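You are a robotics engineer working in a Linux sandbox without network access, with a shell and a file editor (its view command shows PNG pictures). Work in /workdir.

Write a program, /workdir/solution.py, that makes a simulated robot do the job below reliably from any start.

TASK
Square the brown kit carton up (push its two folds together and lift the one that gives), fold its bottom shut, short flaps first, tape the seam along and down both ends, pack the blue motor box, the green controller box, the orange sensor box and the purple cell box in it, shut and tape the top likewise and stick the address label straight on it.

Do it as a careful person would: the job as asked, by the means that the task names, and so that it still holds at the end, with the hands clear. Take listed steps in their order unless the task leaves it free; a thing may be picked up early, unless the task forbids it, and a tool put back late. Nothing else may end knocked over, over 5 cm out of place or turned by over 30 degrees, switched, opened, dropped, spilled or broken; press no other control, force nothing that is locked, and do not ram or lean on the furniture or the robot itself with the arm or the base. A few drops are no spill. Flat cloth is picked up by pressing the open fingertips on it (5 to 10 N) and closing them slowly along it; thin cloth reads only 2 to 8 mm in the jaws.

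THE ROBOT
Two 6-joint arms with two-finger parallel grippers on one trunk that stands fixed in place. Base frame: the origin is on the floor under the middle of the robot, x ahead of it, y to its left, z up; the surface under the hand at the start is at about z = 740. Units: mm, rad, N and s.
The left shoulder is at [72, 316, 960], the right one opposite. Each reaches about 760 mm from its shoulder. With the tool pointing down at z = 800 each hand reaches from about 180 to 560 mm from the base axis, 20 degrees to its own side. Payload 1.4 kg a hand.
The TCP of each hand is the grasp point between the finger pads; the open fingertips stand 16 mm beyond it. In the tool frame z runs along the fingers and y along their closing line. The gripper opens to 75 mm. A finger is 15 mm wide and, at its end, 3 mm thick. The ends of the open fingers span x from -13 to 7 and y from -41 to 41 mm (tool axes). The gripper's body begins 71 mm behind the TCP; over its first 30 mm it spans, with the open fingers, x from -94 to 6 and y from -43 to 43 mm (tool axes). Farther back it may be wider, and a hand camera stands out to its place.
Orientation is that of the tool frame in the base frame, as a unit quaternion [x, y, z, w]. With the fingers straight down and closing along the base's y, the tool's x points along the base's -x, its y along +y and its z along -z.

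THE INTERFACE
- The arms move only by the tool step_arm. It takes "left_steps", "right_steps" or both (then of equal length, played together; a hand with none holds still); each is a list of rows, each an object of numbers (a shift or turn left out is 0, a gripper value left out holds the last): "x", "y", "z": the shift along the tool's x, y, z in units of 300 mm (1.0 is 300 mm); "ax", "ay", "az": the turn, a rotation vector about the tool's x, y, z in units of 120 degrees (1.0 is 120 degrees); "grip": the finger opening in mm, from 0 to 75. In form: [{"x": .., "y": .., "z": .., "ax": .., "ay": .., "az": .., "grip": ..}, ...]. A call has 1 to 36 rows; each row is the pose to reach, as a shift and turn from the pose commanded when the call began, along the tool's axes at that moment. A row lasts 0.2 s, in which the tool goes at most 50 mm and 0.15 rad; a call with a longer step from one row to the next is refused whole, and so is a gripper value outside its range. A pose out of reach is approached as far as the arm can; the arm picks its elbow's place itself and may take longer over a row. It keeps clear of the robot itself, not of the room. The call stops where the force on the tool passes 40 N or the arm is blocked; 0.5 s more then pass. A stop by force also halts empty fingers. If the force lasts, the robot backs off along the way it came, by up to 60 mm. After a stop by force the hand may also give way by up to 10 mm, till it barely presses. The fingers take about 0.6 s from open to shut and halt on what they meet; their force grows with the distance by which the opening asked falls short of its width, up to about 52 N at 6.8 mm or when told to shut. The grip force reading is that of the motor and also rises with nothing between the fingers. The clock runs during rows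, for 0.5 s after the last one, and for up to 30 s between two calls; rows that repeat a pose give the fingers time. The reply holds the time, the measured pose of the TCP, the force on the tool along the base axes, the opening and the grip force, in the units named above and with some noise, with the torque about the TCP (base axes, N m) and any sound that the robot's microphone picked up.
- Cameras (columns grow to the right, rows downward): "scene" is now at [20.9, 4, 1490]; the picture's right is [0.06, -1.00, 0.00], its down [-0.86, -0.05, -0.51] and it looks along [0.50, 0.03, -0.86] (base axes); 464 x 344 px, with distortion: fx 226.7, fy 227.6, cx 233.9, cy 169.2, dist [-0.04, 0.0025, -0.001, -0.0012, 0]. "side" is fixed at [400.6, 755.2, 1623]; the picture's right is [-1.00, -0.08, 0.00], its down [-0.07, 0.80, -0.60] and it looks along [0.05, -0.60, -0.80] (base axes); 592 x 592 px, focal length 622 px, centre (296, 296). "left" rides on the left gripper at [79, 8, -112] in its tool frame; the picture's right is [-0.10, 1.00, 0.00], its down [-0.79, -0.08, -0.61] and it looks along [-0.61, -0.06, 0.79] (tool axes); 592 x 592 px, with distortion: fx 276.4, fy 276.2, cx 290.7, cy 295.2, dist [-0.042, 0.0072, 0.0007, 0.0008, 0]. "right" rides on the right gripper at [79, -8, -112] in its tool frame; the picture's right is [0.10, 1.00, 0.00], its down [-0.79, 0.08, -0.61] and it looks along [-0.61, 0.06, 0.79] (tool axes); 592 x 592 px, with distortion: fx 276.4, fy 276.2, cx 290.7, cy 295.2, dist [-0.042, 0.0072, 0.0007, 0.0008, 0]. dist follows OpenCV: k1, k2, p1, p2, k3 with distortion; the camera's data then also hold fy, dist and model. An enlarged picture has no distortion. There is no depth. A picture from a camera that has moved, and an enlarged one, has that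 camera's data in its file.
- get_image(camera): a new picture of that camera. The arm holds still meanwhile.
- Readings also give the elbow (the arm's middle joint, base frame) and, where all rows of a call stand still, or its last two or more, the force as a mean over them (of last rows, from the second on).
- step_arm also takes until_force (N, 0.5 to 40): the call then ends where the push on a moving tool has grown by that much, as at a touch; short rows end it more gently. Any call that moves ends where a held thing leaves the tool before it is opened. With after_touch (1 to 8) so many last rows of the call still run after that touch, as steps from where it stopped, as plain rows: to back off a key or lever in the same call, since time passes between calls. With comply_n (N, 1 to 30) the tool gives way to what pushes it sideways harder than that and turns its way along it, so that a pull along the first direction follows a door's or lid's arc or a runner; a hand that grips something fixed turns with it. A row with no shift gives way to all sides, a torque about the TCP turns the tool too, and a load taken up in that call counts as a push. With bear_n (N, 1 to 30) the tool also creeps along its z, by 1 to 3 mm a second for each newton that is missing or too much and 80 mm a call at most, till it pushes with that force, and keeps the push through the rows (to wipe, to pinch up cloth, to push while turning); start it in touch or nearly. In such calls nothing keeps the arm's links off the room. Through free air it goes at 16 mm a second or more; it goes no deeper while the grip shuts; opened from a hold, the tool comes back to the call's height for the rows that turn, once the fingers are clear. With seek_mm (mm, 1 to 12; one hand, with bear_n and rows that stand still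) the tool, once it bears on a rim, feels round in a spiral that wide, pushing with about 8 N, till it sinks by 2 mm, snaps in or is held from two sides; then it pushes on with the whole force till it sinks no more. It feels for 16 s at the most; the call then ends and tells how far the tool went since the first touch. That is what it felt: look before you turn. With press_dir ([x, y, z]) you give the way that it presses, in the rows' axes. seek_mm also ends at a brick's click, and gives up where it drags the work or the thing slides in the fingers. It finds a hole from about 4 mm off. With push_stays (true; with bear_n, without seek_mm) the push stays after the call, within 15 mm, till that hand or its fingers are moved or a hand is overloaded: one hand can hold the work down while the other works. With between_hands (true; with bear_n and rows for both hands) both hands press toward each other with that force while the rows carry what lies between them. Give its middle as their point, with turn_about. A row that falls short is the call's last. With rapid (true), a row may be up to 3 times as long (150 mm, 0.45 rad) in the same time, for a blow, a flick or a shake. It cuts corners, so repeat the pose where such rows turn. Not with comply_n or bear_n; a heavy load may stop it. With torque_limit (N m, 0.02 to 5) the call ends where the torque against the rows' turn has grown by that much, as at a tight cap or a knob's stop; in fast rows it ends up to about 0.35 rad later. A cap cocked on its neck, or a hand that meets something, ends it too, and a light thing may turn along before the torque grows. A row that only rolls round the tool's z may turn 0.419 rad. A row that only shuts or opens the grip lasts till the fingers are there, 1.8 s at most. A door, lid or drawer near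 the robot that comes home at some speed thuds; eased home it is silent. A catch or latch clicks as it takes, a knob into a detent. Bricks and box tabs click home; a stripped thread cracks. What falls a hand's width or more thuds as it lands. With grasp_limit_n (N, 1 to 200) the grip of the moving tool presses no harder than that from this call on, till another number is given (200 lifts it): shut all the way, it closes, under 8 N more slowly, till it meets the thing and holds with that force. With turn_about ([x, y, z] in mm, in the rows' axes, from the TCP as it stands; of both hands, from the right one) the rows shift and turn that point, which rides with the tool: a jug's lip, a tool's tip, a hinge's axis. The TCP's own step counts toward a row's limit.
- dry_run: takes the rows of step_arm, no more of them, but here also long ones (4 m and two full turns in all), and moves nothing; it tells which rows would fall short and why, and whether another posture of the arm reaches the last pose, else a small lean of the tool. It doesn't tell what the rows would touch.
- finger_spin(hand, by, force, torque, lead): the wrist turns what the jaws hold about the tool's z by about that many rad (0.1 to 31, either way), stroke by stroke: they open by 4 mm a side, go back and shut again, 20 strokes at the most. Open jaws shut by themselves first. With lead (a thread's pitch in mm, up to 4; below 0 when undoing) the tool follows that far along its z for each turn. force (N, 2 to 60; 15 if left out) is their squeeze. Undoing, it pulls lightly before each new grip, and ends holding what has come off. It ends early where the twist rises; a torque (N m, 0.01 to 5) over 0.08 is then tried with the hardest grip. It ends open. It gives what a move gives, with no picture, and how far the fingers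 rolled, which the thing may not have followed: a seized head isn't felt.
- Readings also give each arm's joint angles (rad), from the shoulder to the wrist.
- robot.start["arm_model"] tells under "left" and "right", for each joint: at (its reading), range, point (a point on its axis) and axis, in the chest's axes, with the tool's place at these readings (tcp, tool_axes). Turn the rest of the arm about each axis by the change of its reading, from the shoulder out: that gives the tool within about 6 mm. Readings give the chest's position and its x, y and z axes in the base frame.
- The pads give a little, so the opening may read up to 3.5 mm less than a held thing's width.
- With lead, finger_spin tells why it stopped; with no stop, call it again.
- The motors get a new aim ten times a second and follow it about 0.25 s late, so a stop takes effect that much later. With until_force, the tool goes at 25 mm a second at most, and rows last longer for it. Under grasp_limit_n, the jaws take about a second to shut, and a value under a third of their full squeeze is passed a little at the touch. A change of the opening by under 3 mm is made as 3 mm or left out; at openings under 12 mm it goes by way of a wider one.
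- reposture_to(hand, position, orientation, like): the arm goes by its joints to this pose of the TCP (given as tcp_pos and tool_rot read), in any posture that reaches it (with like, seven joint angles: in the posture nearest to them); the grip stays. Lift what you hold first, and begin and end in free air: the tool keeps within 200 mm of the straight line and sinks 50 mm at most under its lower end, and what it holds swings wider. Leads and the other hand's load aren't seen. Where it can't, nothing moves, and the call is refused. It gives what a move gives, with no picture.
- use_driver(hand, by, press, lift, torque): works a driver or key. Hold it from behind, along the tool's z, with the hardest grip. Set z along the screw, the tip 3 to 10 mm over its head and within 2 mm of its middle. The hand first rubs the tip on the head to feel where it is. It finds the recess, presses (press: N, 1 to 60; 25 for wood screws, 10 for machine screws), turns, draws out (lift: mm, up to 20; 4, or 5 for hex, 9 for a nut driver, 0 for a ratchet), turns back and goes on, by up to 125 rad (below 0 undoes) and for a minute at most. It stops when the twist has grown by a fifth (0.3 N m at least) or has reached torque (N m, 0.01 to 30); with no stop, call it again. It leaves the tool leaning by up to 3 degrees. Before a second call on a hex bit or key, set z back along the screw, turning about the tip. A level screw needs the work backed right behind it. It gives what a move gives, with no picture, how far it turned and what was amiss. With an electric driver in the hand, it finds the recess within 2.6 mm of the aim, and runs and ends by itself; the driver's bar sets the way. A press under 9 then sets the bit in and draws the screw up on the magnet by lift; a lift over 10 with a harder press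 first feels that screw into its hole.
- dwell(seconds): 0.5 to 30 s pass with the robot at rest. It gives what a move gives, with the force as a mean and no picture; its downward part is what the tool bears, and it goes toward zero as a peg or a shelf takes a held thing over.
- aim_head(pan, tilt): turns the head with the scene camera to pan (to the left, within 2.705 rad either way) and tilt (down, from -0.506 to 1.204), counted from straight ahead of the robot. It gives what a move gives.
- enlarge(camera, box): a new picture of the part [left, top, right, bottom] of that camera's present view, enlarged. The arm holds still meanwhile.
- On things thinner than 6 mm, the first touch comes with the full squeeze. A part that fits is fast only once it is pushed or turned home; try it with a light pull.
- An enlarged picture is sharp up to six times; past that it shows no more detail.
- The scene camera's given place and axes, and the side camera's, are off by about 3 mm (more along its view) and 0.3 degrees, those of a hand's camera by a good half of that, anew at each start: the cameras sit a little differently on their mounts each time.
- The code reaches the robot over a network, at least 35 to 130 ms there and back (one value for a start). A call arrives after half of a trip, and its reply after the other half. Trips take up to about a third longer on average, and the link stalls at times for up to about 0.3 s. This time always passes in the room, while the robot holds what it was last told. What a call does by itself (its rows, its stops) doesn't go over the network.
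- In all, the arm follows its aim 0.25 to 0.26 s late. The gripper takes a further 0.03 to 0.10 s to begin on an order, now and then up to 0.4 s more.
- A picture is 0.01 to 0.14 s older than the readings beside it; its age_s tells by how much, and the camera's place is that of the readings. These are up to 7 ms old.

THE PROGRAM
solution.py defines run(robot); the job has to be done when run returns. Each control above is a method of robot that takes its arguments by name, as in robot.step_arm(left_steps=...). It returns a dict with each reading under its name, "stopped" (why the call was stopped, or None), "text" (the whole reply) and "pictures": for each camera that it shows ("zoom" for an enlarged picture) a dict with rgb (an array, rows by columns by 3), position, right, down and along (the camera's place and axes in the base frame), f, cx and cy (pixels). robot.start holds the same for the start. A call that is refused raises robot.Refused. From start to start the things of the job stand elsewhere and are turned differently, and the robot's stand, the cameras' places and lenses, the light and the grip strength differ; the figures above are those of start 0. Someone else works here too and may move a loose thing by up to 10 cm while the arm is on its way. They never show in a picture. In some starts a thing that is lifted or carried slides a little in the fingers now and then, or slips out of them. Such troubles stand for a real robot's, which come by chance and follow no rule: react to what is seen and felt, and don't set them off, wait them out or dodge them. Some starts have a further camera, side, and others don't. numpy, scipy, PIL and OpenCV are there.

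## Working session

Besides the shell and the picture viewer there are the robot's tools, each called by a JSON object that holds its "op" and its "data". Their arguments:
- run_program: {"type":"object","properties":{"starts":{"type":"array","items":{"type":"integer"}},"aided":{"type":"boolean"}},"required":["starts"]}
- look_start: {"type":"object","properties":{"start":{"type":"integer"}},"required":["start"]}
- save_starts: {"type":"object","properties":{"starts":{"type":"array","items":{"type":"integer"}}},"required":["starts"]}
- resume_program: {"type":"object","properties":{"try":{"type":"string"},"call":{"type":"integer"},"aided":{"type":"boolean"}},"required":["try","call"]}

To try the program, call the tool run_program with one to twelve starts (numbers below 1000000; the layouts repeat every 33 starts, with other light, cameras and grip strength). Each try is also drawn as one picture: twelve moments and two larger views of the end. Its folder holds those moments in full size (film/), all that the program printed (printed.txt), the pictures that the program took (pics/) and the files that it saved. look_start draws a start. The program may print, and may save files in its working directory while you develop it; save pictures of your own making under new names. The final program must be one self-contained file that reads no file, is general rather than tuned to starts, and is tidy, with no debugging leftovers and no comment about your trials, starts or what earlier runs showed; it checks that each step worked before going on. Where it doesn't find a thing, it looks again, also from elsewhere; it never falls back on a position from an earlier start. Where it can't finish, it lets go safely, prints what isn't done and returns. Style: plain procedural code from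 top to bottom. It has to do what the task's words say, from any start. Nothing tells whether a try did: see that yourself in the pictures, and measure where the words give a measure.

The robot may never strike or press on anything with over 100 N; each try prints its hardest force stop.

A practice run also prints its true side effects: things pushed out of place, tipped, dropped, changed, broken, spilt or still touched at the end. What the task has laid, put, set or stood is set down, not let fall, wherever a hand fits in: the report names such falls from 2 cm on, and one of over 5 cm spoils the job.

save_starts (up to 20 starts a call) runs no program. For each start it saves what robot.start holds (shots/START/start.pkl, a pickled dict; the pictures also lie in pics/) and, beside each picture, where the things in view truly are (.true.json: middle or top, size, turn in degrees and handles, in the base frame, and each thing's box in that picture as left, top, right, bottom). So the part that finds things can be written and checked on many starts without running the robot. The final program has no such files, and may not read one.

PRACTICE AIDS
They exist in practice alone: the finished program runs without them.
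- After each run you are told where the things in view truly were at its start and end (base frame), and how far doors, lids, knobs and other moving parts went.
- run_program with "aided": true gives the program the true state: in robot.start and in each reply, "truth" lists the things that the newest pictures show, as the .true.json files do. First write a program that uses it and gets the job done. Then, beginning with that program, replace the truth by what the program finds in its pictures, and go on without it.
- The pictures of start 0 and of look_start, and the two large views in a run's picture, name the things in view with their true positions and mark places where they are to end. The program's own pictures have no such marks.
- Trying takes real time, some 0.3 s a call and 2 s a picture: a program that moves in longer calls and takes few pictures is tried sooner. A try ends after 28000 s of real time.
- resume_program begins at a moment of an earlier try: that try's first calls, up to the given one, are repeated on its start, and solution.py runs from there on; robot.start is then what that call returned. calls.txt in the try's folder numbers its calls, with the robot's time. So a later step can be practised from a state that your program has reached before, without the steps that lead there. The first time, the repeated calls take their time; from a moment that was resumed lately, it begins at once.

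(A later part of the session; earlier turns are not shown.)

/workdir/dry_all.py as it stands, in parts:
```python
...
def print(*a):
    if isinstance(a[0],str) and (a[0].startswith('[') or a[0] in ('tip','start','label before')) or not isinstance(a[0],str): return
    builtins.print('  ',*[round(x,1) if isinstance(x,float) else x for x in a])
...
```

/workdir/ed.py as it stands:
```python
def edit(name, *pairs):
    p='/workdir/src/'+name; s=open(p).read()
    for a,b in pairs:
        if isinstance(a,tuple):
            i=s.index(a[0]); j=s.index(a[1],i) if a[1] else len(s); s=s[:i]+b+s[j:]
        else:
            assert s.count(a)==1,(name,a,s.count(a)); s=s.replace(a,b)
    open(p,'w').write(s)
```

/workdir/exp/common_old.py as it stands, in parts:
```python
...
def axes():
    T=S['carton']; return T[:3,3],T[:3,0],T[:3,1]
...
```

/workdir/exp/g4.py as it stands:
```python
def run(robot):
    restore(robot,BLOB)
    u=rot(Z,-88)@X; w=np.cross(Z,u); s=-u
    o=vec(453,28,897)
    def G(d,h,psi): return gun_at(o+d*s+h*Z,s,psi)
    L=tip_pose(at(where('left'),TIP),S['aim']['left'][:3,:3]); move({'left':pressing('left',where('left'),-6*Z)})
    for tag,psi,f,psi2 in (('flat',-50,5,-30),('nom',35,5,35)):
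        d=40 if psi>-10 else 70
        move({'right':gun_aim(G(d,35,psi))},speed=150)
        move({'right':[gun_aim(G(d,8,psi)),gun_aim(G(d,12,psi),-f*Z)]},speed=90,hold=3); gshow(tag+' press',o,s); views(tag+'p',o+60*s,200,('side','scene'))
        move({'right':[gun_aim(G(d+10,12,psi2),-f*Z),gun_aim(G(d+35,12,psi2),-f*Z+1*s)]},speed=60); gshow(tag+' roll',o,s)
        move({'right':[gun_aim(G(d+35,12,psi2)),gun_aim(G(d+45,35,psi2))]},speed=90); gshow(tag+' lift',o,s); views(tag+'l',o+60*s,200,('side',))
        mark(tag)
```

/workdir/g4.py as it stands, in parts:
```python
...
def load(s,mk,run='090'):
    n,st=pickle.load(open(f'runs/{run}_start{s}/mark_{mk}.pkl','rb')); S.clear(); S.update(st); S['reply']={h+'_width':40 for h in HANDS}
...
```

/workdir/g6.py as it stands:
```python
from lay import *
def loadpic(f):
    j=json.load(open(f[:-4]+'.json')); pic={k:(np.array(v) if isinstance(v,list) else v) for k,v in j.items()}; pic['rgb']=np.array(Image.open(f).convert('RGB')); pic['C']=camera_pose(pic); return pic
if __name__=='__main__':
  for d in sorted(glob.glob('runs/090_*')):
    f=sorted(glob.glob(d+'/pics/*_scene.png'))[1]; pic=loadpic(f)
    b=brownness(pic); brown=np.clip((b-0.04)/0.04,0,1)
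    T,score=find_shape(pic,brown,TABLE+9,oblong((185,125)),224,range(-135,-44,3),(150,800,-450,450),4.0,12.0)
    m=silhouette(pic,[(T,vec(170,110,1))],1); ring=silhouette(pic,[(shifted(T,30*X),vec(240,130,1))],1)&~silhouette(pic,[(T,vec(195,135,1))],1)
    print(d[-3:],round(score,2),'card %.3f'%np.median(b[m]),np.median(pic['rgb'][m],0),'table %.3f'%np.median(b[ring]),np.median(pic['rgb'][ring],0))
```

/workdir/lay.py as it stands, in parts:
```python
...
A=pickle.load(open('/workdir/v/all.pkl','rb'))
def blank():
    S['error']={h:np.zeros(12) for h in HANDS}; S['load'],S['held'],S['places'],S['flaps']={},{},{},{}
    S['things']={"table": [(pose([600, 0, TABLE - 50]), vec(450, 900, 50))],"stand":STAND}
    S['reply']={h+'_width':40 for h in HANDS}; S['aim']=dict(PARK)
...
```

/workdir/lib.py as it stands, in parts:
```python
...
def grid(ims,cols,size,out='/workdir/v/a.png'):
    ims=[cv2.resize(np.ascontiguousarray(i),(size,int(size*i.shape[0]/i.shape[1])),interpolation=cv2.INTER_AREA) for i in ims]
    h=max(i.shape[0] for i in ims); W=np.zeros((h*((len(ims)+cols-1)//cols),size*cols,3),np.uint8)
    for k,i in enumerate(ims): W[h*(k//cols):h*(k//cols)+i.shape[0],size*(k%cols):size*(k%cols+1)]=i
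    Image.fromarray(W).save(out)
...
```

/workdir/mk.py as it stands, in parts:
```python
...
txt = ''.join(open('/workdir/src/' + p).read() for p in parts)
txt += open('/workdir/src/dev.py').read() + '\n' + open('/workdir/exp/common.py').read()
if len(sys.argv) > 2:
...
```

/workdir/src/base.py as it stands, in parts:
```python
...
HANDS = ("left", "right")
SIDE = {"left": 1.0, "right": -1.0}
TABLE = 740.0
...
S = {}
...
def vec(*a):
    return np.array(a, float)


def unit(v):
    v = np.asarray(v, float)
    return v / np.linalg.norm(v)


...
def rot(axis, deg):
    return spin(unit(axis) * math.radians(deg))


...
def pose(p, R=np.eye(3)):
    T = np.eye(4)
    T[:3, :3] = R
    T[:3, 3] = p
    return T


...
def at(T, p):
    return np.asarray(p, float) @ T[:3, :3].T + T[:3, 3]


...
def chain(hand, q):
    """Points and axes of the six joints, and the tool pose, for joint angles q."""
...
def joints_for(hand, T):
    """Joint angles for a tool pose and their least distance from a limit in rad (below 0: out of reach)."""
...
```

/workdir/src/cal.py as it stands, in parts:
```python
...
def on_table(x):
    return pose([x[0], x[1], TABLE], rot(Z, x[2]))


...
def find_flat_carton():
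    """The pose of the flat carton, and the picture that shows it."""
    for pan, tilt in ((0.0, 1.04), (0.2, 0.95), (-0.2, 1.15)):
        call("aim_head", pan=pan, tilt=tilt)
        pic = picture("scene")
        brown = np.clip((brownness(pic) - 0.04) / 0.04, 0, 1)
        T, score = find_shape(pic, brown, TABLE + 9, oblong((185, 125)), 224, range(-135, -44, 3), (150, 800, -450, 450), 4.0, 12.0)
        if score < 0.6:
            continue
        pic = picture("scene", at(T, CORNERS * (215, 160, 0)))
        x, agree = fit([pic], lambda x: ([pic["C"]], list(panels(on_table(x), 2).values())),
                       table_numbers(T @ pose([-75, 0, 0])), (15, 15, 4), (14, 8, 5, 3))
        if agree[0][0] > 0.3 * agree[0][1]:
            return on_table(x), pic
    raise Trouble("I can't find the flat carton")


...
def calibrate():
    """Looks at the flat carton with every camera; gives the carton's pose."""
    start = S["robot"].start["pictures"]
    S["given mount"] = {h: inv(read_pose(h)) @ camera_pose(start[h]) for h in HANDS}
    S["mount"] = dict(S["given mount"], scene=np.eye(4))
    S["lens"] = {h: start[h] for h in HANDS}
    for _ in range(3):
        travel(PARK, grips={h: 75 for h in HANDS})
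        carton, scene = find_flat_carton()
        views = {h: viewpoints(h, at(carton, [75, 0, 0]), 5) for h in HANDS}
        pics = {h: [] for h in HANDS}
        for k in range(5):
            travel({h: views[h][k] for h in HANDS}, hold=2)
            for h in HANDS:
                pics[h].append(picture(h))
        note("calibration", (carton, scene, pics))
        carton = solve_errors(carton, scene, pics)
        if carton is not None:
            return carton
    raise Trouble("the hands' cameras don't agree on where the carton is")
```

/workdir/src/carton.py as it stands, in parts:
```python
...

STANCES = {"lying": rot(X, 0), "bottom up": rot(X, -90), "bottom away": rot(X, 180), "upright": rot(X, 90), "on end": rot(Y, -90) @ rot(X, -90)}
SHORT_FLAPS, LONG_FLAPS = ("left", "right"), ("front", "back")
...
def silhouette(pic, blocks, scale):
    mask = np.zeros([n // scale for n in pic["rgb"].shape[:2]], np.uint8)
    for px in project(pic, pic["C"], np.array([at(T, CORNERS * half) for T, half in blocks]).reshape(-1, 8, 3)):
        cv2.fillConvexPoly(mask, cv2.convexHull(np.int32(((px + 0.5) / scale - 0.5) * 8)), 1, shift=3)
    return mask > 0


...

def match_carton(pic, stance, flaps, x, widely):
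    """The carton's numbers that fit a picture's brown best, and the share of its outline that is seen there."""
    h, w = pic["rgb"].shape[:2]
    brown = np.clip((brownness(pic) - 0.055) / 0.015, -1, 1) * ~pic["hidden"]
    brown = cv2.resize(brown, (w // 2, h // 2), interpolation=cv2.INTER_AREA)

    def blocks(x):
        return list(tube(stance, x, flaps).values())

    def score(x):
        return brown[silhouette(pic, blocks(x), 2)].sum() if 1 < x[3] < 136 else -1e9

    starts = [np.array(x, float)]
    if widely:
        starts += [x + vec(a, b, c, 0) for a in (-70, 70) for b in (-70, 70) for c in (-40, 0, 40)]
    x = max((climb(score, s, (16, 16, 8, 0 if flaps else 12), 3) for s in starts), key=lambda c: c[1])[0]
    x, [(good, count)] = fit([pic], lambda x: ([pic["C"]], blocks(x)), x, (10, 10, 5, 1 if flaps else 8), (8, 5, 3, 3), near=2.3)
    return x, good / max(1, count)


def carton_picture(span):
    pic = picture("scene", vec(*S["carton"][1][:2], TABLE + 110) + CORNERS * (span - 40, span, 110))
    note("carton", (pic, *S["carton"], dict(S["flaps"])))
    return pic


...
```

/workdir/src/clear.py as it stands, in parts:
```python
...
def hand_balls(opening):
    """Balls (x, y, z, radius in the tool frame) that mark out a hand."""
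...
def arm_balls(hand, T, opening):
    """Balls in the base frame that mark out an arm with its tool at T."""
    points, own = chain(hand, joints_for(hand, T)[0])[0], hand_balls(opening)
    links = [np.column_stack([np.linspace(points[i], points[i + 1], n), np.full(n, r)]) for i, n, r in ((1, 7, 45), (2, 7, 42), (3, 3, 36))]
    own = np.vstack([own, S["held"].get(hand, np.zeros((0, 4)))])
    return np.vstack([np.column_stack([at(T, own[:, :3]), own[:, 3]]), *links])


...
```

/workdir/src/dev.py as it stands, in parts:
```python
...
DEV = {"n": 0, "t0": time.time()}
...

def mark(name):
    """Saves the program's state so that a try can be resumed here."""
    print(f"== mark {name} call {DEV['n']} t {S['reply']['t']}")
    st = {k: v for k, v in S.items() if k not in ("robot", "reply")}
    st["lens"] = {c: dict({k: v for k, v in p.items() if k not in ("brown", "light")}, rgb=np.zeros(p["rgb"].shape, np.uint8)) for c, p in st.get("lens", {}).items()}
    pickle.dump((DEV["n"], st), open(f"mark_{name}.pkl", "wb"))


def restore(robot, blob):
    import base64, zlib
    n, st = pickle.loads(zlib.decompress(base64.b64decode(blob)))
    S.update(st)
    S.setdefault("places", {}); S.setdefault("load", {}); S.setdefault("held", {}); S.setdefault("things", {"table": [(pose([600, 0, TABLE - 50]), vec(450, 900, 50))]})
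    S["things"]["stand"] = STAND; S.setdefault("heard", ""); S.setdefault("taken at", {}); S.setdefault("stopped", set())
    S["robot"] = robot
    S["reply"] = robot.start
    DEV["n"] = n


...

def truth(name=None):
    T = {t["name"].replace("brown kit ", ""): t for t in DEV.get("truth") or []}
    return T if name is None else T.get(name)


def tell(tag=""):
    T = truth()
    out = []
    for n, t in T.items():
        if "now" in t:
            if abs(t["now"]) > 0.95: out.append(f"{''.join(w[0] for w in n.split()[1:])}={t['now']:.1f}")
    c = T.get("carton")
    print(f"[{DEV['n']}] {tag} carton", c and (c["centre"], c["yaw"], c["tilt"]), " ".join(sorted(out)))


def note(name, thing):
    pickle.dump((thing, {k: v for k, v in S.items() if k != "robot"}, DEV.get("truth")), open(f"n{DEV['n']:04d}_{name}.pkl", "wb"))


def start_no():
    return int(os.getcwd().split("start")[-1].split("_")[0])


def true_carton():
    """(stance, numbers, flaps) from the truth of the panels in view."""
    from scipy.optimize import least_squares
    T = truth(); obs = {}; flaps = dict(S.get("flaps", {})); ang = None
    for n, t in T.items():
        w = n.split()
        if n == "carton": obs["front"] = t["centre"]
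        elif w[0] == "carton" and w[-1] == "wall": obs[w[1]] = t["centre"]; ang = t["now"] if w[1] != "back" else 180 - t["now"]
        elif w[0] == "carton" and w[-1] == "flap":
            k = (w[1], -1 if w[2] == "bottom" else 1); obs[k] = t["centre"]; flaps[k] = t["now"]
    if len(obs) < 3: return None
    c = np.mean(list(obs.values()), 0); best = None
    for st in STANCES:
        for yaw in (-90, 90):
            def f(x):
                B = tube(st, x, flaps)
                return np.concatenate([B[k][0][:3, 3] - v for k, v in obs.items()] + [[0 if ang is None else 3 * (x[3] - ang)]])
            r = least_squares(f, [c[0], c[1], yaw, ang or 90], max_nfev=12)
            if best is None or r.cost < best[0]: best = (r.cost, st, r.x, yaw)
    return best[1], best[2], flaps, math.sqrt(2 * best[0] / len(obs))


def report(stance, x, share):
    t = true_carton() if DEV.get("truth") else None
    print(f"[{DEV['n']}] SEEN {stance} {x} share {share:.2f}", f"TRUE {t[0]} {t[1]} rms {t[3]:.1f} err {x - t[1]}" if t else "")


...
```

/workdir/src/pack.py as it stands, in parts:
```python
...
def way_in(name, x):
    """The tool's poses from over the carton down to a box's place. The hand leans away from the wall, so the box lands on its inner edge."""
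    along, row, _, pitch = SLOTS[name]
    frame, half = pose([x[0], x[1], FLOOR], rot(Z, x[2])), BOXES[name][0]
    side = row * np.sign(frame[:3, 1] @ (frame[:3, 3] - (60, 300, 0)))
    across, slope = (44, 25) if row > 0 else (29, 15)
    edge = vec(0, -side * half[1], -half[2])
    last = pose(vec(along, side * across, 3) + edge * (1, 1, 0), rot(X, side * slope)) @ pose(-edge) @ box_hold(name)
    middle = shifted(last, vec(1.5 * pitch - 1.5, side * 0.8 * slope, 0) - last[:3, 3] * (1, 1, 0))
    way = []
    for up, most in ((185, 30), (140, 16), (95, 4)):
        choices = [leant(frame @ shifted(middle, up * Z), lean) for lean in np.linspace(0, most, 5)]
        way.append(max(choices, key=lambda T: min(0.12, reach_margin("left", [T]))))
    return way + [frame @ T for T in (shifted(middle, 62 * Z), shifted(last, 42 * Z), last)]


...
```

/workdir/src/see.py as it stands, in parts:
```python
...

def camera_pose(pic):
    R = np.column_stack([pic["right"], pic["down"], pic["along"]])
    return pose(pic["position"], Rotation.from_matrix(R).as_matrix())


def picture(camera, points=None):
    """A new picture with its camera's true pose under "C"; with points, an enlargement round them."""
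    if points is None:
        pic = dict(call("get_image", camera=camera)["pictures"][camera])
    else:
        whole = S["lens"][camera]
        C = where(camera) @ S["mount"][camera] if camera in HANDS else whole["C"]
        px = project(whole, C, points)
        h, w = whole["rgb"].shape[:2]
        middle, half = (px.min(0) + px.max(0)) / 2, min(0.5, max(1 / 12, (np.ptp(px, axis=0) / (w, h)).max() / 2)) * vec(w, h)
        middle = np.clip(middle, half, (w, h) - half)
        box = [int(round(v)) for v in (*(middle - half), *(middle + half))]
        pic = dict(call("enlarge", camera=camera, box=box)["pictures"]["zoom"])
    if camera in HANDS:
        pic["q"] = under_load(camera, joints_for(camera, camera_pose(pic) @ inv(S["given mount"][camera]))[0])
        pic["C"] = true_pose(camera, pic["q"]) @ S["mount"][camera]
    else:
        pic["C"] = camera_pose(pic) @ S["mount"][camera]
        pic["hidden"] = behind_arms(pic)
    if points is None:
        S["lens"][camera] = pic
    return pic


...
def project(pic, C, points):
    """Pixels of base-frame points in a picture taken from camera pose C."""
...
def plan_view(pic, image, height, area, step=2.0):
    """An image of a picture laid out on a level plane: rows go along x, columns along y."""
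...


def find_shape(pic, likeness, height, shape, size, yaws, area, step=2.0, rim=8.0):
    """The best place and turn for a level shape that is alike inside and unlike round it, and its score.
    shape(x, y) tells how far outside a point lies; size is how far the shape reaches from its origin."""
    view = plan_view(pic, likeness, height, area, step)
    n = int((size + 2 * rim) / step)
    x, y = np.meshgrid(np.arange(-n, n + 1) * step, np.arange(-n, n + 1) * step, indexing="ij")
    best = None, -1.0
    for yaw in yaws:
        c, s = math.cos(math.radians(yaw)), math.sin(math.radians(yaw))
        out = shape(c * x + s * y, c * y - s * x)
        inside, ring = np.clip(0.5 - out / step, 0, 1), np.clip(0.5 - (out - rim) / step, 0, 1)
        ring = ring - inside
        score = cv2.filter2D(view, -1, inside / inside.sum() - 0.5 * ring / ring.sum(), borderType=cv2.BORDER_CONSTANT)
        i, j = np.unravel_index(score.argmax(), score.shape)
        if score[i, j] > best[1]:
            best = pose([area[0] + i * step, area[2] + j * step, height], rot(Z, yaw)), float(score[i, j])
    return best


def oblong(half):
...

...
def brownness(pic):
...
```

View /workdir/v/a.png

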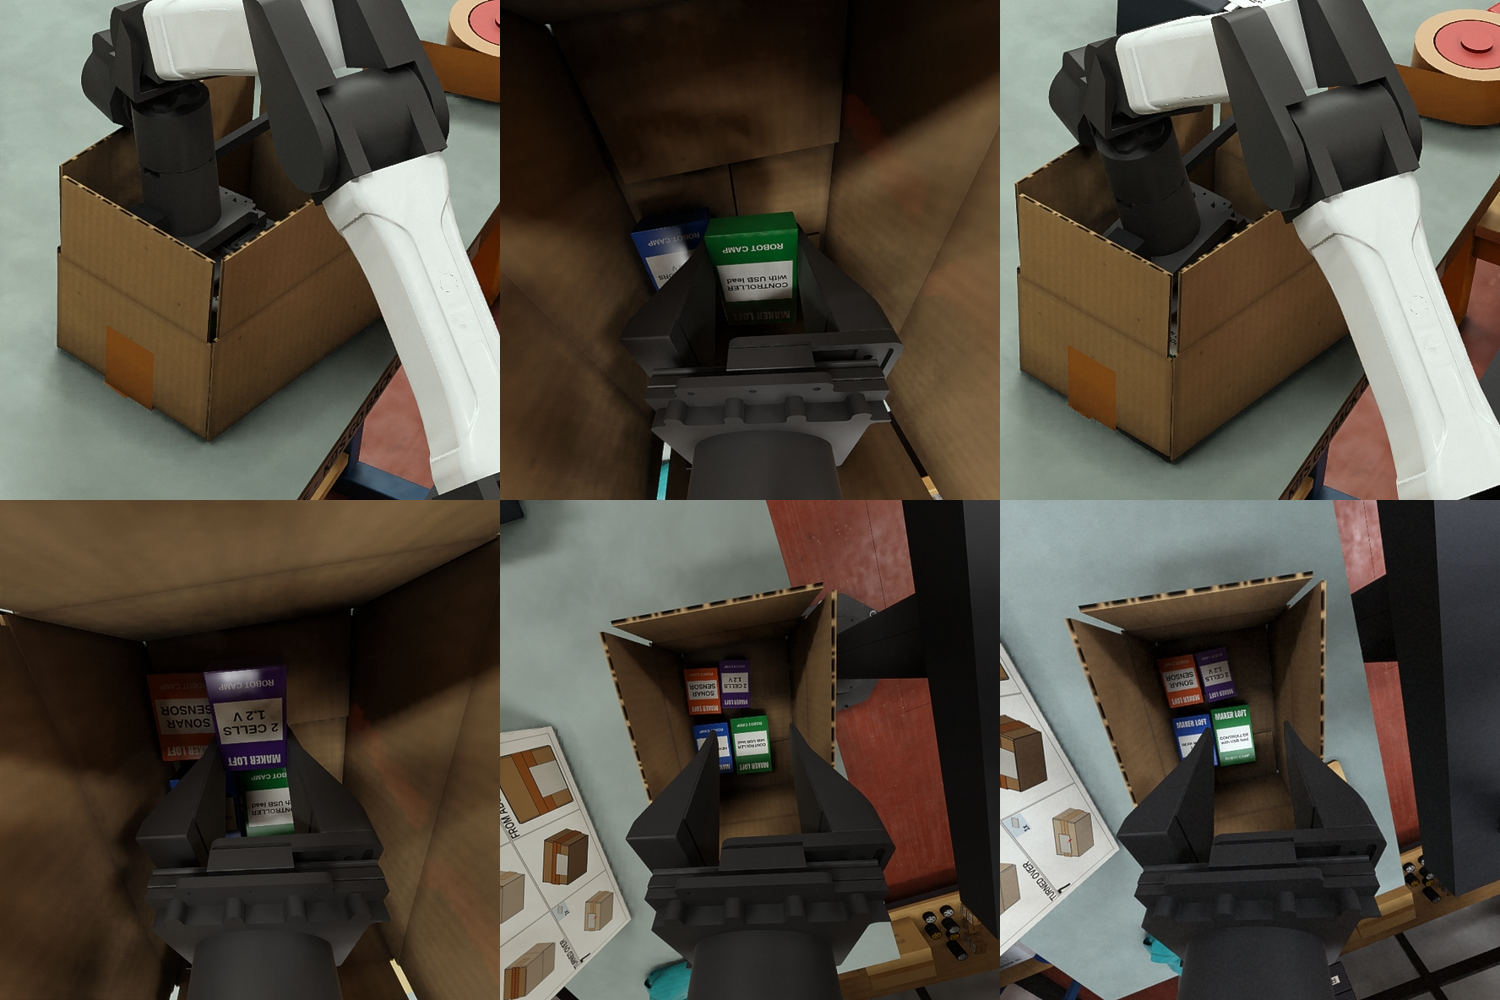

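```bash
cd /workdir; cat lib.py | head -30; cat g4.py | head -30; cat > h1.py <<'E'
from g4 import *
import re
for st in (198,204,218):
    recs=[json.loads(l) for l in open(f'runs/090_start{st}/rec.jsonl')]
    log={int(l.split()[0][1:]):l for l in open(f'runs/090_start{st}/log.txt')}
    for m in ('blue','green','orange','purple'):
        n,S2=pickle.load(open(f'runs/090_start{st}/mark_{m}.pkl','rb')); S.update(S2)
        x=S['carton'][1]; F=pose([x[0],x[1],TABLE],rot(Z,x[2]))
        for r in recs:
            if n-11<r['n']<n-3:
                T=np.array(r['left']['T']); q=joints_for('left',T)[0]; P,Ax,_=chain('left',q)
                neck=unit(P[4]-P[3]); e=Ax[4]*np.sign(Ax[4][0]); side=np.cross(neck,e)
                lean=re.findall(r'leant on something, up to (\d+)',log[r['n']])
                out=[]
                for name,pts in (('far',[[a,76.5,105+77] for a in range(-107,108,2)]),('left',[[-112,a,105+69] for a in range(-72,73,2)]),('right',[[112,a,105+69] for a in range(-72,73,2)])):
                    p=(at(F,pts)-P[4])@np.column_stack([e,side,neck])
                    d=np.hypot(p[:,1],p[:,2])+np.maximum(p[:,0]-80,0)*3+np.maximum(-p[:,0],0)*3; k=d.argmin(); out.append((name,p[k].round().tolist()))
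                if T[2,3]<830: print(st,m,r['n'],round(T[2,3]),lean,out)
E
python3 h1.py
```

```text
import glob,pickle,os,sys,json
from PIL import Image
for p in open('/workdir/src/ORDER').read().split(): exec(compile(open('/workdir/src/'+p).read(),p,'exec'))
np.set_printoptions(precision=1, suppress=True, linewidth=170)
def grid(ims,cols,size,out='/workdir/v/a.png'):
    ims=[cv2.resize(np.ascontiguousarray(i),(size,int(size*i.shape[0]/i.shape[1])),interpolation=cv2.INTER_AREA) for i in ims]
    h=max(i.shape[0] for i in ims); W=np.zeros((h*((len(ims)+cols-1)//cols),size*cols,3),np.uint8)
    for k,i in enumerate(ims): W[h*(k//cols):h*(k//cols)+i.shape[0],size*(k%cols):size*(k%cols+1)]=i
    Image.fromarray(W).save(out)
def tr(start,name):
    for t in start['truth']:
        if t['name'].replace('brown kit ','')==name: return t
DEV={}
for _n in ('note','report','report_thing','show','snap','tell','film','mark','tipsnap','trace'): globals()[_n]=lambda *a,**k: None
from lay import *
def load(s,mk,run='090'):
    n,st=pickle.load(open(f'runs/{run}_start{s}/mark_{mk}.pkl','rb')); S.clear(); S.update(st); S['reply']={h+'_width':40 for h in HANDS}
def lim(hand,T):
    q,m=motor_joints(hand,T); d=np.concatenate([q-LOW,HIGH-q]); k=d.argmin(); return round(m,2),('-' if k<6 else '+')+str(k%6+1)
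if __name__=='__main__':
  for s in (226,216,199):
    load(s,'step1'); stance,x=S['carton']; print(s,x,S['error'])
    for dx,dy,share,spot in itertools.product((0,25),(0,-25),(0.3,),[(-32, 10), (-32, 30)]):
        goal=vec(420+dx,dy); score,both,after=plan_turn(stance,x,goal,share*bearing(goal),spot)
        if both:
            st=sum(turning(both),[]); print(goal,spot,round(score,1),[(h[0],min((lim(h,p[h]),i) for i,p in enumerate(st))) for h in HANDS])
        else: print(goal,spot,None)
198 blue 229 828 [] [('far', [80.0, -36.0, 97.0]), ('left', [1.0, -72.0, 71.0]), ('right', [79.0, 135.0, 106.0])]
198 blue 230 785 [] [('far', [80.0, -85.0, 50.0]), ('left', [-0.0, -63.0, 24.0]), ('right', [79.0, 144.0, 59.0])]
198 green 250 818 [] [('far', [73.0, 3.0, 39.0]), ('left', [0.0, -57.0, 67.0]), ('right', [80.0, 152.0, 45.0])]
198 green 251 821 [] [('far', [71.0, 3.0, 43.0]), ('left', [0.0, -54.0, 69.0]), ('right', [80.0, 155.0, 49.0])]
198 green 252 799 ['6'] [('far', [61.0, 2.0, 27.0]), ('left', [1.0, -58.0, 47.0]), ('right', [80.0, 151.0, 32.0])]
198 green 253 797 ['8'] [('far', [59.0, 2.0, 28.0]), ('left', [-0.0, -57.0, 45.0]), ('right', [79.0, 152.0, 33.0])]
198 orange 275 828 [] [('far', [77.0, -17.0, 91.0]), ('left', [-0.0, -76.0, 58.0]), ('right', [78.0, 129.0, 100.0])]
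198 orange 276 824 [] [('far', [77.0, -16.0, 86.0]), ('left', [-0.0, -77.0, 53.0]), ('right', [80.0, 128.0, 97.0])]
198 orange 277 783 [] [('far', [80.0, -64.0, 40.0]), ('left', [1.0, -69.0, 6.0]), ('right', [79.0, 137.0, 49.0])]
198 orange 278 782 [] [('far', [80.0, -71.0, 40.0]), ('left', [1.0, -67.0, 4.0]), ('right', [80.0, 138.0, 49.0])]
198 purple 299 822 [] [('far', [70.0, 2.0, 36.0]), ('left', [1.0, -61.0, 56.0]), ('right', [80.0, 148.0, 43.0])]
198 purple 300 818 [] [('far', [71.0, 1.0, 32.0]), ('left', [1.0, -62.0, 52.0]), ('right', [79.0, 148.0, 38.0])]
198 purple 301 805 ['8'] [('far', [57.0, 1.0, 27.0]), ('left', [1.0, -66.0, 38.0]), ('right', [79.0, 144.0, 34.0])]
198 purple 302 803 ['10'] [('far', [56.0, 1.0, 27.0]), ('left', [1.0, -67.0, 36.0]), ('right', [80.0, 143.0, 34.0])]
204 blue 248 827 [] [('far', [80.0, -36.0, 96.0]), ('left', [0.0, -71.0, 69.0]), ('right', [80.0, 136.0, 105.0])]
204 blue 249 787 [] [('far', [80.0, -83.0, 52.0]), ('left', [1.0, -65.0, 25.0]), ('right', [79.0, 143.0, 60.0])]
204 green 271 818 [] [('far', [72.0, 2.0, 39.0]), ('left', [2.0, -57.0, 66.0]), ('right', [80.0, 152.0, 46.0])]
204 green 272 818 [] [('far', [71.0, 3.0, 39.0]), ('left', [10.0, -56.0, 64.0]), ('right', [78.0, 157.0, 46.0])]
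204 green 273 800 ['5'] [('far', [60.0, 1.0, 29.0]), ('left', [1.0, -57.0, 48.0]), ('right', [79.0, 154.0, 34.0])]
204 green 274 798 ['10'] [('far', [59.0, 1.0, 30.0]), ('left', [2.0, -58.0, 47.0]), ('right', [80.0, 152.0, 34.0])]
204 orange 296 828 [] [('far', [76.0, -16.0, 90.0]), ('left', [1.0, -75.0, 58.0]), ('right', [75.0, 133.0, 98.0])]
204 orange 297 826 [] [('far', [78.0, -15.0, 88.0]), ('left', [0.0, -77.0, 55.0]), ('right', [77.0, 129.0, 97.0])]
204 orange 298 785 [] [('far', [80.0, -68.0, 43.0]), ('left', [1.0, -70.0, 8.0]), ('right', [79.0, 136.0, 52.0])]
204 orange 299 785 [] [('far', [80.0, -73.0, 43.0]), ('left', [0.0, -68.0, 6.0]), ('right', [79.0, 137.0, 51.0])]
204 purple 320 822 [] [('far', [68.0, 1.0, 36.0]), ('left', [0.0, -62.0, 56.0]), ('right', [79.0, 148.0, 42.0])]
204 purple 321 816 [] [('far', [71.0, 1.0, 29.0]), ('left', [1.0, -62.0, 50.0]), ('right', [80.0, 148.0, 36.0])]
204 purple 322 807 ['9'] [('far', [56.0, 0.0, 29.0]), ('left', [0.0, -65.0, 40.0]), ('right', [80.0, 145.0, 36.0])]
204 purple 323 805 ['12'] [('far', [55.0, 1.0, 29.0]), ('left', [1.0, -65.0, 37.0]), ('right', [80.0, 145.0, 37.0])]
218 blue 241 828 [] [('far', [80.0, -31.0, 98.0]), ('left', [1.0, -69.0, 71.0]), ('right', [80.0, 138.0, 106.0])]
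218 blue 242 788 [] [('far', [80.0, -82.0, 53.0]), ('left', [1.0, -63.0, 26.0]), ('right', [79.0, 145.0, 61.0])]
218 blue 243 787 [] [('far', [80.0, -84.0, 53.0]), ('left', [0.0, -62.0, 25.0]), ('right', [80.0, 144.0, 61.0])]
218 green 265 819 [] [('far', [72.0, 3.0, 40.0]), ('left', [1.0, -57.0, 68.0]), ('right', [79.0, 152.0, 47.0])]
218 green 266 819 [] [('far', [71.0, 3.0, 40.0]), ('left', [11.0, -56.0, 64.0]), ('right', [80.0, 156.0, 46.0])]
218 green 267 800 ['8'] [('far', [59.0, 2.0, 29.0]), ('left', [0.0, -56.0, 48.0]), ('right', [79.0, 154.0, 34.0])]
218 green 268 798 ['8'] [('far', [60.0, 1.0, 29.0]), ('left', [0.0, -57.0, 46.0]), ('right', [80.0, 153.0, 34.0])]
218 orange 288 829 [] [('far', [76.0, -16.0, 90.0]), ('left', [1.0, -75.0, 59.0]), ('right', [75.0, 132.0, 99.0])]
218 orange 289 825 [] [('far', [78.0, -14.0, 87.0]), ('left', [-0.0, -77.0, 54.0]), ('right', [78.0, 130.0, 96.0])]
218 orange 290 785 [] [('far', [80.0, -65.0, 43.0]), ('left', [0.0, -69.0, 8.0]), ('right', [79.0, 137.0, 52.0])]
218 orange 291 786 [] [('far', [80.0, -72.0, 43.0]), ('left', [0.0, -67.0, 6.0]), ('right', [80.0, 138.0, 52.0])]
218 purple 311 823 [] [('far', [69.0, 1.0, 37.0]), ('left', [1.0, -62.0, 57.0]), ('right', [80.0, 148.0, 44.0])]
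218 purple 312 817 [] [('far', [71.0, 2.0, 30.0]), ('left', [1.0, -62.0, 51.0]), ('right', [80.0, 148.0, 37.0])]
218 purple 313 806 ['9'] [('far', [56.0, 0.0, 28.0]), ('left', [-0.0, -65.0, 39.0]), ('right', [79.0, 145.0, 35.0])]
218 purple 314 804 ['11'] [('far', [54.0, 1.0, 28.0]), ('left', [0.0, -65.0, 37.0]), ('right', [79.0, 145.0, 36.0])]
```

```bash
cd /workdir; ls runs/090_start198/pics | grep -n "25[0-9]\|30[0-9]" | head; cat > h2.py <<'E'
from g4 import *
from g6 import loadpic
ims=[]
for st,n in ((198,253),(198,302),(198,230)):
    recs={r['n']:r for r in map(json.loads,open(f'runs/090_start{st}/rec.jsonl'))}
    ref=np.array(Image.open(f'runs/090_start{st}/s{n+1:04d}_in.png').convert('RGB'))
    for f in sorted(glob.glob(f'runs/090_start{st}/pics/*zoom.png')):
        a=np.array(Image.open(f).convert('RGB'))
        if a.shape==ref.shape and np.abs(a.astype(int)-ref).mean()<1: break
    pic=loadpic(f); T=np.array(recs[n]['left']['T']); q=joints_for('left',T)[0]; P,Ax,_=chain('left',q)
    neck=unit(P[4]-P[3]); e=Ax[4]*np.sign(Ax[4][0]); side=np.cross(neck,e)
    im=cv2.resize(pic['rgb'],None,fx=2,fy=2); im=np.uint8(255*(im/255.)**0.6)
    for d,c in ((0,(255,0,0)),(40,(0,255,0)),(60,(255,255,0)),(80,(0,255,255))):
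        a=np.linspace(0,6.3,40); pts=P[4]+d*e+28*(np.cos(a)[:,None]*neck+np.sin(a)[:,None]*side)
        cv2.polylines(im,[np.int32(project(pic,pic['C'],pts)*2)],False,c,1)
    ims.append(im[:600,:600])
grid(ims,3,550)
E
python3 h2.py
```

```text
139:251_zoom.json
140:251_zoom.png
141:253_left.json
142:253_left.png
143:258_zoom.json
144:258_zoom.png
171:301_zoom.json
172:301_zoom.png
173:303_left.json
174:303_left.png
```

View /workdir/v/a.png

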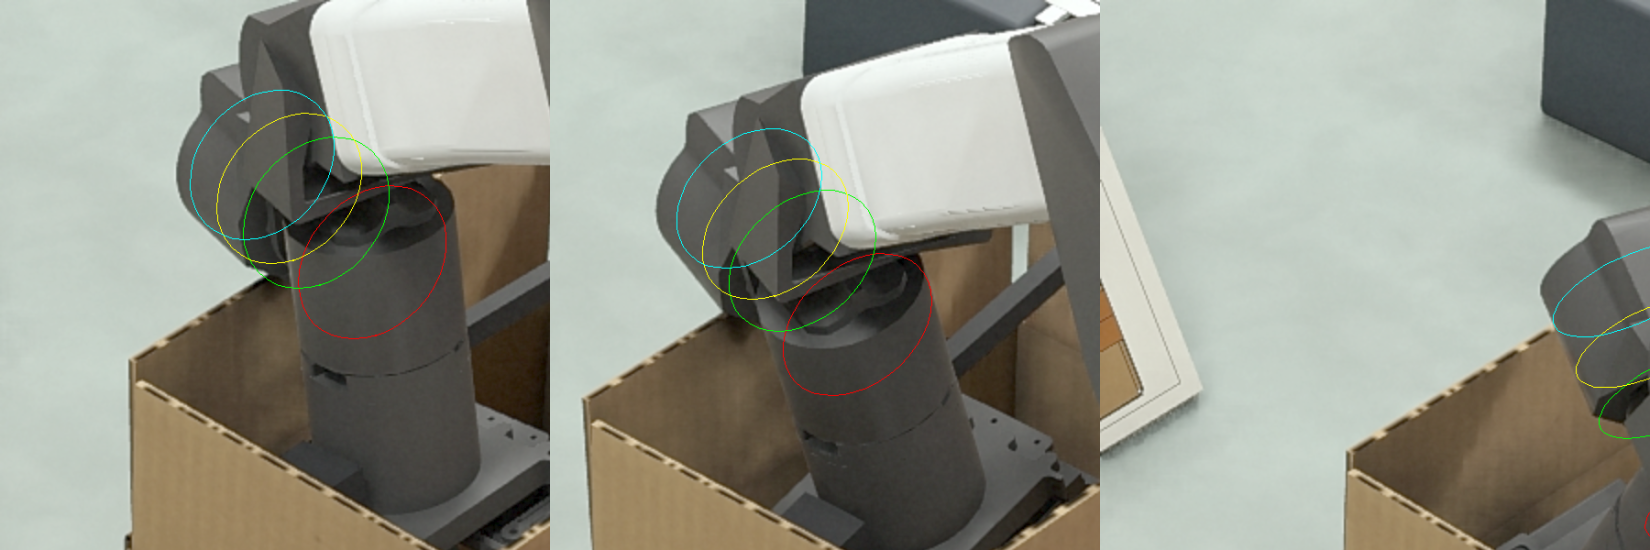

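```bash
cd /workdir; cp -r src src_bak2; cat > h3.py <<'E'
from g6 import *
def table_colour(pics):
    rgb = np.vstack([cv2.blur(plan_view(p, p["rgb"], TABLE, (330, 600, -450, 450), 4.0), (3, 3)).reshape(-1, 3) for p in pics])
    rgb = rgb[rgb[:, 1] > 0.5 * np.percentile(rgb[:, 1], 90)]
    tint = rgb / rgb[:, 1:2]
    bare = tint[:,0] < np.percentile(tint[:, 0], 30)
    for _ in range(3):
        bare = np.abs(tint - np.median(tint[bare], 0)).max(1) < 0.03
    return np.median(rgb[bare],0), bare.mean()
blank()
for d in sorted(glob.glob('runs/090_*')):
    f=sorted(glob.glob(d+'/pics/*_scene.png'))[1]; pic=loadpic(f)
    c,sh=table_colour([pic]); line=f'{d[-3:]} scene {c} {sh:.2f}'
    T,score=find_shape(pic,np.clip((brownness(pic)-0.04)/0.04,0,1),TABLE+9,oblong((185,125)),224,range(-135,-44,3),(150,800,-450,450),4.0,12.0)
    m=silhouette(pic,[(T,vec(170,110,1))],1)
    g=vec(174,185,180.5)/c; line+=f' card {np.median(pic["rgb"][m],0)*g}'
    n=glob.glob(d+'/n*calibration.pkl')
    if n:
        (carton,scene,pics),S2,_=pickle.load(open(n[0],'rb'))
        for h in HANDS:
            c,sh=table_colour(pics[h]); g=vec(174,185,180.5)/c
            card=np.median(np.vstack([p['rgb'][silhouette(p,[(carton@pose([75,0,9]),vec(120,70,1))],1)] for p in pics[h]]),0)
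            line+=f' | {h} {c} {sh:.2f} card {card*g}'
    print(line)
for k in range(33):
    st=pickle.load(open(f'shots/{k}/start.pkl','rb')); pic=dict(st['pictures']['scene']); pic['C']=camera_pose(pic)
    c,sh=table_colour([pic]); t=A[k].get('brown kit carton'); g=vec(174,185,180.5)/c
    m=silhouette(pic,[(on_table([*t['centre'][:2],t['yaw']])@pose([75,0,9]),vec(170,110,1))],1) if t else None
    print(k,c,round(sh,2),t and np.percentile(pic['rgb'][m],60,axis=0)*g)
E
python3 h3.py
```

```text
198 scene [170.6 185.1 171.6] 0.38 card [188.7 151.9 105.2] | left [157.1 168.7 159.2] 0.31 card [186.1 148.1 102.1] | right [183.4 202.4 198.1] 0.33 card [183.1 149.  104.8]
199 scene [201.  205.2 198.1] 0.31 card [190.5 158.7 113.9] | left [174.3 193.2 191.9] 0.24 card [202.7 171.4 124.1] | right [157.7 175.8 172.3] 0.19 card [199.7 168.4 122.6]
204 scene [132.2 148.7 145.3] 0.23 card [212.  167.9 116.8] | left [136.9 152.4 151.5] 0.15 card [199.6 157.9 108.4] | right [140.4 158.8 157.1] 0.19 card [208.2 165.4 114.9]
207 scene [195.5 211.5 211.4] 0.30 card [199.4 168.  123. ] | left [169.8 181.5 180.9] 0.17 card [213.1 179.4 130.7] | right [162.6 180.5 177.7] 0.20 card [203.3 166.1 119.9]
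209 scene [211.1 233.6 239.8] 0.41 card [186.3 159.2 119.7]
215 scene [166.3 180.7 179.3] 0.43 card [195.7 155.6 108.7] | left [167.4 187.5 185.4] 0.34 card [185.  147.  102.2] | right [158.1 171.2 167.9] 0.40 card [186.  147.  102.1]
216 scene [183.1 192.2 186.6] 0.38 card [187.2 158.8 113.2] | left [170.2 174.6 165.3] 0.32 card [199.3 169.5 121.2] | right [186.  191.9 185.2] 0.30 card [202.1 169.6 120.9]
218 scene [158.1 170.9 167.2] 0.53 card [182.6 142.9  98.2] | left [186.2 205.1 203.8] 0.50 card [177.6 140.7  98.3] | right [159.  179.8 180.6] 0.54 card [178.4 141.   96.9]
220 scene [186.1 203.1 205.6] 0.42 card [192.6 160.3 116.8] | left [186.8 184.8 176.3] 0.30 card [196.5 160.2 113.6] | right [160.2 174.8 177. ] 0.25 card [197.7 163.  117.3]
225 scene [149.1 170.4 178.7] 0.60 card [176.2 136.8  96. ] | left [166.9 185.3 188.1] 0.51 card [155.4 120.8  84.4] | right [146.  167.4 173.3] 0.67 card [172.8 134.8  93.7]
226 scene [157.4 180.7 182.9] 0.36 card [189.  149.5 104.6] | left [156.8 173.1 175.9] 0.31 card [195.4 156.1 110.8] | right [127.8 155.4 166.8] 0.31 card [198.7 157.1 109.3]
230 scene [202.7 215.3 210.5] 0.50 card [188.8 159.8 118.3] | left [202.4 224.6 227.4] 0.39 card [182.3 155.7 115.1] | right [192.8 210.1 209.6] 0.45 card [185.9 158.5 117.1]
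0 [184.1 191.2 180.3] 0.35 [181.5 148.1 104.1]
1 [162.2 205.4 217.3] 0.27 None
2 [161.1 181.7 192.4] 0.37 [181.5 147.6 106. ]
3 [161.9 179.6 175.1] 0.5 [198.8 160.7 113.4]
4 [143.8 155.6 148.2] 0.39 [188.7 149.8 102.3]
5 [170.4 176.8 165.5] 0.47 [197.1 158.  110.2]
6 [149.2 162.2 158.9] 0.22 [197.1 158.5 110.2]
7 [198.9 223.8 225.9] 0.36 [185.4 159.5 118.3]
8 [162.  177.9 175.6] 0.38 [189.  155.  113.1]
9 [168.2 184.  181.6] 0.35 [199.6 160.9 112.3]
10 [191.9 209.4 192.7] 0.44 [175.  141.4  97.4]
11 [151.9 168.8 169.4] 0.34 [185.6 148.  104.4]
12 [143.4 155.8 157. ] 0.38 [188.1 149.6 104.6]
13 [179.3 208.6 201.9] 0.44 [191.2 154.3 106.4]
14 [169.7 191.3 187.3] 0.39 [189.7 151.8 107. ]
15 [200.7 218.  213.5] 0.38 [183.8 163.8 120. ]
16 [191.8 206.6 208.4] 0.3 [188.7 163.9 123.9]
17 [174.3 192.2 189.2] 0.33 [169.7 135.7  96.3]
18 [156.3 173.8 174.9] 0.46 [197.  157.6 112.5]
19 [159.1 183.  185.6] 0.47 [198.  158.7 112.8]
20 [191.7 212.1 211.7] 0.47 [169.7 137.   97.2]
21 [162.6 179.7 193.4] 0.46 [198.  159.6 117.6]
22 [180.1 201.4 202.4] 0.3 [190.3 162.6 119.5]
23 [201.3 216.6 212.6] 0.38 [188.4 158.  114.6]
24 [147.  162.8 154.9] 0.4 [184.6 151.2 106. ]
25 [160.4 178.6 184.1] 0.36 [196.4 155.4 109.8]
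26 [201.9 220.8 227.7] 0.37 [182.7 153.3 113.4]
27 [198.5 221.7 220.3] 0.46 [173.6 143.5 104.1]
28 [188.4 209.3 211.5] 0.36 [187.4 161.8 120.3]
29 [151.9 173.3 178.5] 0.45 [195.9 159.  115.3]
30 [181.7 201.5 204.8] 0.38 [174.3 138.6  98.7]
31 [148.7 158.6 157.9] 0.25 [190.7 151.7 106.3]
32 [158.9 178.1 179.5] 0.44 [184.  146.4 103.5]
```

```bash
cd /workdir; cat > e_bal.py <<'E'
from ed import edit
edit('see.py',
('''    if camera in HANDS:
        pic["q"]''','''    pic["rgb"] = np.float32(pic["rgb"] * S["gain"][camera])
    if camera in HANDS:
        pic["q"]'''),
('''def find_shape(''','''def balance(camera, pics):
    """Takes a camera's colour cast out of these and all later pictures, by the bare table: the greenest large thing in view."""
    rgb = np.vstack([cv2.blur(plan_view(p, p["rgb"], TABLE, (330, 600, -450, 450), 4.0), (3, 3)).reshape(-1, 3) for p in pics])
    rgb = rgb[rgb[:, 1] > 0.5 * np.percentile(rgb[:, 1], 90)]
    tint = rgb / rgb[:, 1:2]
    bare = tint[:, 0] <= np.percentile(tint[:, 0], 30)
    for _ in range(3):
        off = np.abs(tint - np.median(tint[bare], 0)).max(1)
        bare = off <= max(0.03, off.min())
    gain = TABLE_COLOUR / np.median(rgb[bare], 0)
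    S["gain"][camera] = S["gain"][camera] * gain
    for pic in pics:
        pic["rgb"] = np.float32(pic["rgb"] * gain)


def find_shape('''),
('''def camera_pose(pic):''','''TABLE_COLOUR = vec(174, 185, 180.5)


def camera_pose(pic):'''))
edit('cal.py',
('''        brown = np.clip((brownness(pic) - 0.04) / 0.04, 0, 1)''','''        balance("scene", [pic])
        brown = np.clip((brownness(pic) - 0.03) / 0.035, 0, 1)'''),
('''        note("calibration"''','''        for h in HANDS:
            balance(h, pics[h])
        note("calibration"'''),
('''    S["lens"] = {h: start[h] for h in HANDS}
''','''    S["lens"] = {h: start[h] for h in HANDS}
    S["gain"] = {camera: np.ones(3) for camera in S["mount"]}
'''))
edit('clear.py',
('''    points, own = chain(hand, joints_for(hand, T)[0])[0], hand_balls(opening)
''','''    points, axes, _ = chain(hand, joints_for(hand, T)[0])
'''),
('''    own = np.vstack([own, S["held"].get(hand, np.zeros((0, 4)))])
    return np.vstack([np.column_stack([at(T, own[:, :3]), own[:, 3]]), *links])''','''    wrist_motor = [*(points[4] + 58 * SIDE[hand] * axes[4]), 31]
    own = np.vstack([hand_balls(opening), S["held"].get(hand, np.zeros((0, 4)))])
    return np.vstack([np.column_stack([at(T, own[:, :3]), own[:, 3]]), *links, wrist_motor])'''))
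edit('pack.py',
('''(44, 25) if row > 0 else (29, 15)''','''(45, 25) if row > 0 else (15, -3)'''),
('''The hand leans away from the wall, so the box lands on its inner edge."""''','''For the far row the hand leans away from the wall,
    so that the box lands on its inner edge; for the near row it stays upright, so that the wrist clears the far flap."""'''))
edit('dev.py',('''    S["robot"] = robot
    S["reply"] = robot.start
    DEV["n"] = n''','''    S["robot"] = robot
    S["reply"] = robot.start
    DEV["n"] = n
    S.setdefault("gain", {c: TABLE_COLOUR / vec(*v) for c, v in zip(("scene", "left", "right"), CASTS.get(start_no(), [TABLE_COLOUR] * 3))})'''),
('''def mark(name):''','''CASTS = {198: ((170.6, 185.1, 171.6), (157.1, 168.7, 159.2), (183.4, 202.4, 198.1)), 199: ((201, 205.2, 198.1), (174.3, 193.2, 191.9), (157.7, 175.8, 172.3)),
         204: ((132.2, 148.7, 145.3), (136.9, 152.4, 151.5), (140.4, 158.8, 157.1)), 207: ((195.5, 211.5, 211.4), (169.8, 181.5, 180.9), (162.6, 180.5, 177.7)),
         215: ((166.3, 180.7, 179.3), (167.4, 187.5, 185.4), (158.1, 171.2, 167.9)), 216: ((183.1, 192.2, 186.6), (170.2, 174.6, 165.3), (186, 191.9, 185.2)),
         218: ((158.1, 170.9, 167.2), (186.2, 205.1, 203.8), (159, 179.8, 180.6)), 220: ((186.1, 203.1, 205.6), (186.8, 184.8, 176.3), (160.2, 174.8, 177)),
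         225: ((149.1, 170.4, 178.7), (166.9, 185.3, 188.1), (146, 167.4, 173.3)), 226: ((157.4, 180.7, 182.9), (156.8, 173.1, 175.9), (127.8, 155.4, 166.8)),
         230: ((202.7, 215.3, 210.5), (202.4, 224.6, 227.4), (192.8, 210.1, 209.6))}


def mark(name):'''))
E
python3 e_bal.py; cat > h4.py <<'E'
from g6 import *
import re
src=open('src/dev.py').read()
exec(src[src.index('CASTS = '):src.index('def mark(')]); exec(src[src.index('def truth('):src.index('def tell(')]); exec(src[src.index('def true_carton('):src.index('def report(')])
thr=float(sys.argv[1]); use=int(sys.argv[2])
code=open('src/carton.py').read(); code=code[code.index('def match_carton'):code.index('def carton_picture')].replace('0.055',str(thr)); exec(code)
res=[]
for d in sorted(glob.glob('runs/090_*')):
    st=int(d[-3:]); seen={int(m[0]):m for m in re.findall(r'\[(\d+)\] SEEN (lying|bottom up|upright|on end) \[([^\]]*)\] share ([\d.]+)',open(d+'/out.txt').read())} if os.path.exists(d+'/out.txt') else {}
    for f in sorted(glob.glob(d+'/n*_carton.pkl')):
        n=int(os.path.basename(f)[1:5])
        if n not in seen: continue
        (pic,stance,x,flaps),S2,tru=pickle.load(open(f,'rb')); S.update(S2); DEV['truth']=tru
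        pic={k:v for k,v in pic.items() if k not in('brown','light')}
        if use: pic['rgb']=np.float32(pic['rgb']*TABLE_COLOUR/vec(*CASTS[st][0]))
        if seen[n][1]!=stance: continue
        y,share=match_carton(pic,stance,flaps,x,False)
        t=true_carton(); e=None
        if t and t[0]==stance: e=y-t[1]; e[2]=(e[2]+90)%180-90
        res.append((st,n,stance,share,e))
        if share<0.7 or (e is not None and np.abs(e).max()>6): print(st,n,stance,y,round(share,2),'was',seen[n][2:],e)
for s in ('lying','bottom up','on end','upright'):
    r=[a for a in res if a[2]==s]; E=np.array([a[4] for a in r if a[4] is not None]); print(s,len(r),np.percentile([100*a[3] for a in r],(0,10,50)),len(E) and np.percentile(np.abs(E),(50,90),axis=0).tolist())
E
(python3 h4.py 0.055 0 > v/o1.txt &  python3 h4.py 0.047 1 > v/o2.txt; wait); cat v/o1.txt v/o2.txt | cut -c1-200
```

```text
198 126 bottom up [430.4   9.3 -21.4  87.3] 0.68 was ('430.4   9.3 -21.4  87.3', '0.68') None
198 192 on end [420.5   4.3  -2.1  89.5] 0.7 was ('420.5   4.3  -2.1  89.5', '0.70') None
199 128 bottom up [432.7  -6.9 -21.1  90.2] 0.65 was ('432.7  -6.9 -21.1  90.2', '0.65') None
204 137 bottom up [437.    0.6 -21.2  89.2] 0.66 was ('437.    0.6 -21.2  89.2', '0.66') None
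204 208 on end [416.7   6.5  -3.7  89.4] 0.69 was ('416.8   6.5  -3.6  89.4', '0.69') None
207 91 lying [463.5  49.5 -64.  135.9] 0.16 was ('499.3  22.8 -78.8   0.9', '0.81') None
218 127 bottom up [426.4  -0.9 -22.3  87.4] 0.69 was ('426.4  -0.9 -22.3  87.4', '0.69') None
220 83 lying [411.9 -16.4 -89.3  86.5] 0.58 was ('411.9 -16.4 -89.3  86.5', '0.58') None
220 86 lying [412.8 -21.  -88.9  90. ] 0.69 was ('459.2 -21.1  -2.3  32.6', '0.75') None
230 118 bottom up [419.4  24.6 -86.6  89.4] 0.69 was ('419.4  24.6 -86.6  89.4', '0.69') None
lying 67 [15.9 84.1 97.2] [[4.534604370186713, 1.1657284881371694, 0.2900996063590995, 0.7149116663161609], [5.0166885605281495, 1.6721484768772772, 0.4406672565919863, 0.8659087951540148]]
bottom up 21 [64.9 68.3 75.2] [[0.012990837662243848, 0.7333909364300695, 0.21243072918861117, 0.21824741774011613], [0.012990837662243848, 0.7333909364300695, 0.21243072918861117, 0.21824741774011613
on end 3 [68.5 68.7 69.5] 0
upright 29 [78.4 86.5 97.2] 0
198 126 bottom up [430.5   9.3 -21.4  87.4] 0.68 was ('430.4   9.3 -21.4  87.3', '0.68') None
199 128 bottom up [432.6  -6.9 -21.1  90.2] 0.65 was ('432.7  -6.9 -21.1  90.2', '0.65') None
204 85 lying [426.8  65.9 -95.8 105. ] 0.64 was ('424.1  50.2 -95.6  91.8', '0.81') [ 7.6 12.4 -0.2 14. ]
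204 137 bottom up [437.1   0.6 -21.2  89.2] 0.67 was ('437.    0.6 -21.2  89.2', '0.66') None
207 91 lying [505.4   0.1 -78.1 130.8] 0.42 was ('499.3  22.8 -78.8   0.9', '0.81') None
218 127 bottom up [426.4  -0.9 -22.3  87.4] 0.69 was ('426.4  -0.9 -22.3  87.4', '0.69') None
220 83 lying [411.8 -17.5 -89.3  87.4] 0.6 was ('411.9 -16.4 -89.3  86.5', '0.58') None
220 86 lying [414.  -23.9 -89.3  92.3] 0.69 was ('459.2 -21.1  -2.3  32.6', '0.75') None
230 118 bottom up [419.4  24.6 -86.6  89.4] 0.69 was ('419.4  24.6 -86.6  89.4', '0.69') None
lying 67 [42.1 83.9 97.2] [[4.553498161365383, 1.1770921864607118, 0.27425696110902464, 0.7195488561766931], [5.0782862629584145, 1.6647282219941804, 0.43567133506482497, 0.9761847936725787]]
bottom up 21 [64.9 68.1 75.2] [[0.007337486023402562, 0.7281536367025048, 0.20998354714956236, 0.2189694798774866], [0.007337486023402562, 0.7281536367025048, 0.20998354714956236, 0.2189694798774866]]
on end 3 [70.7 70.7 70.8] 0
upright 29 [79.4 87.2 96.8] 0
```

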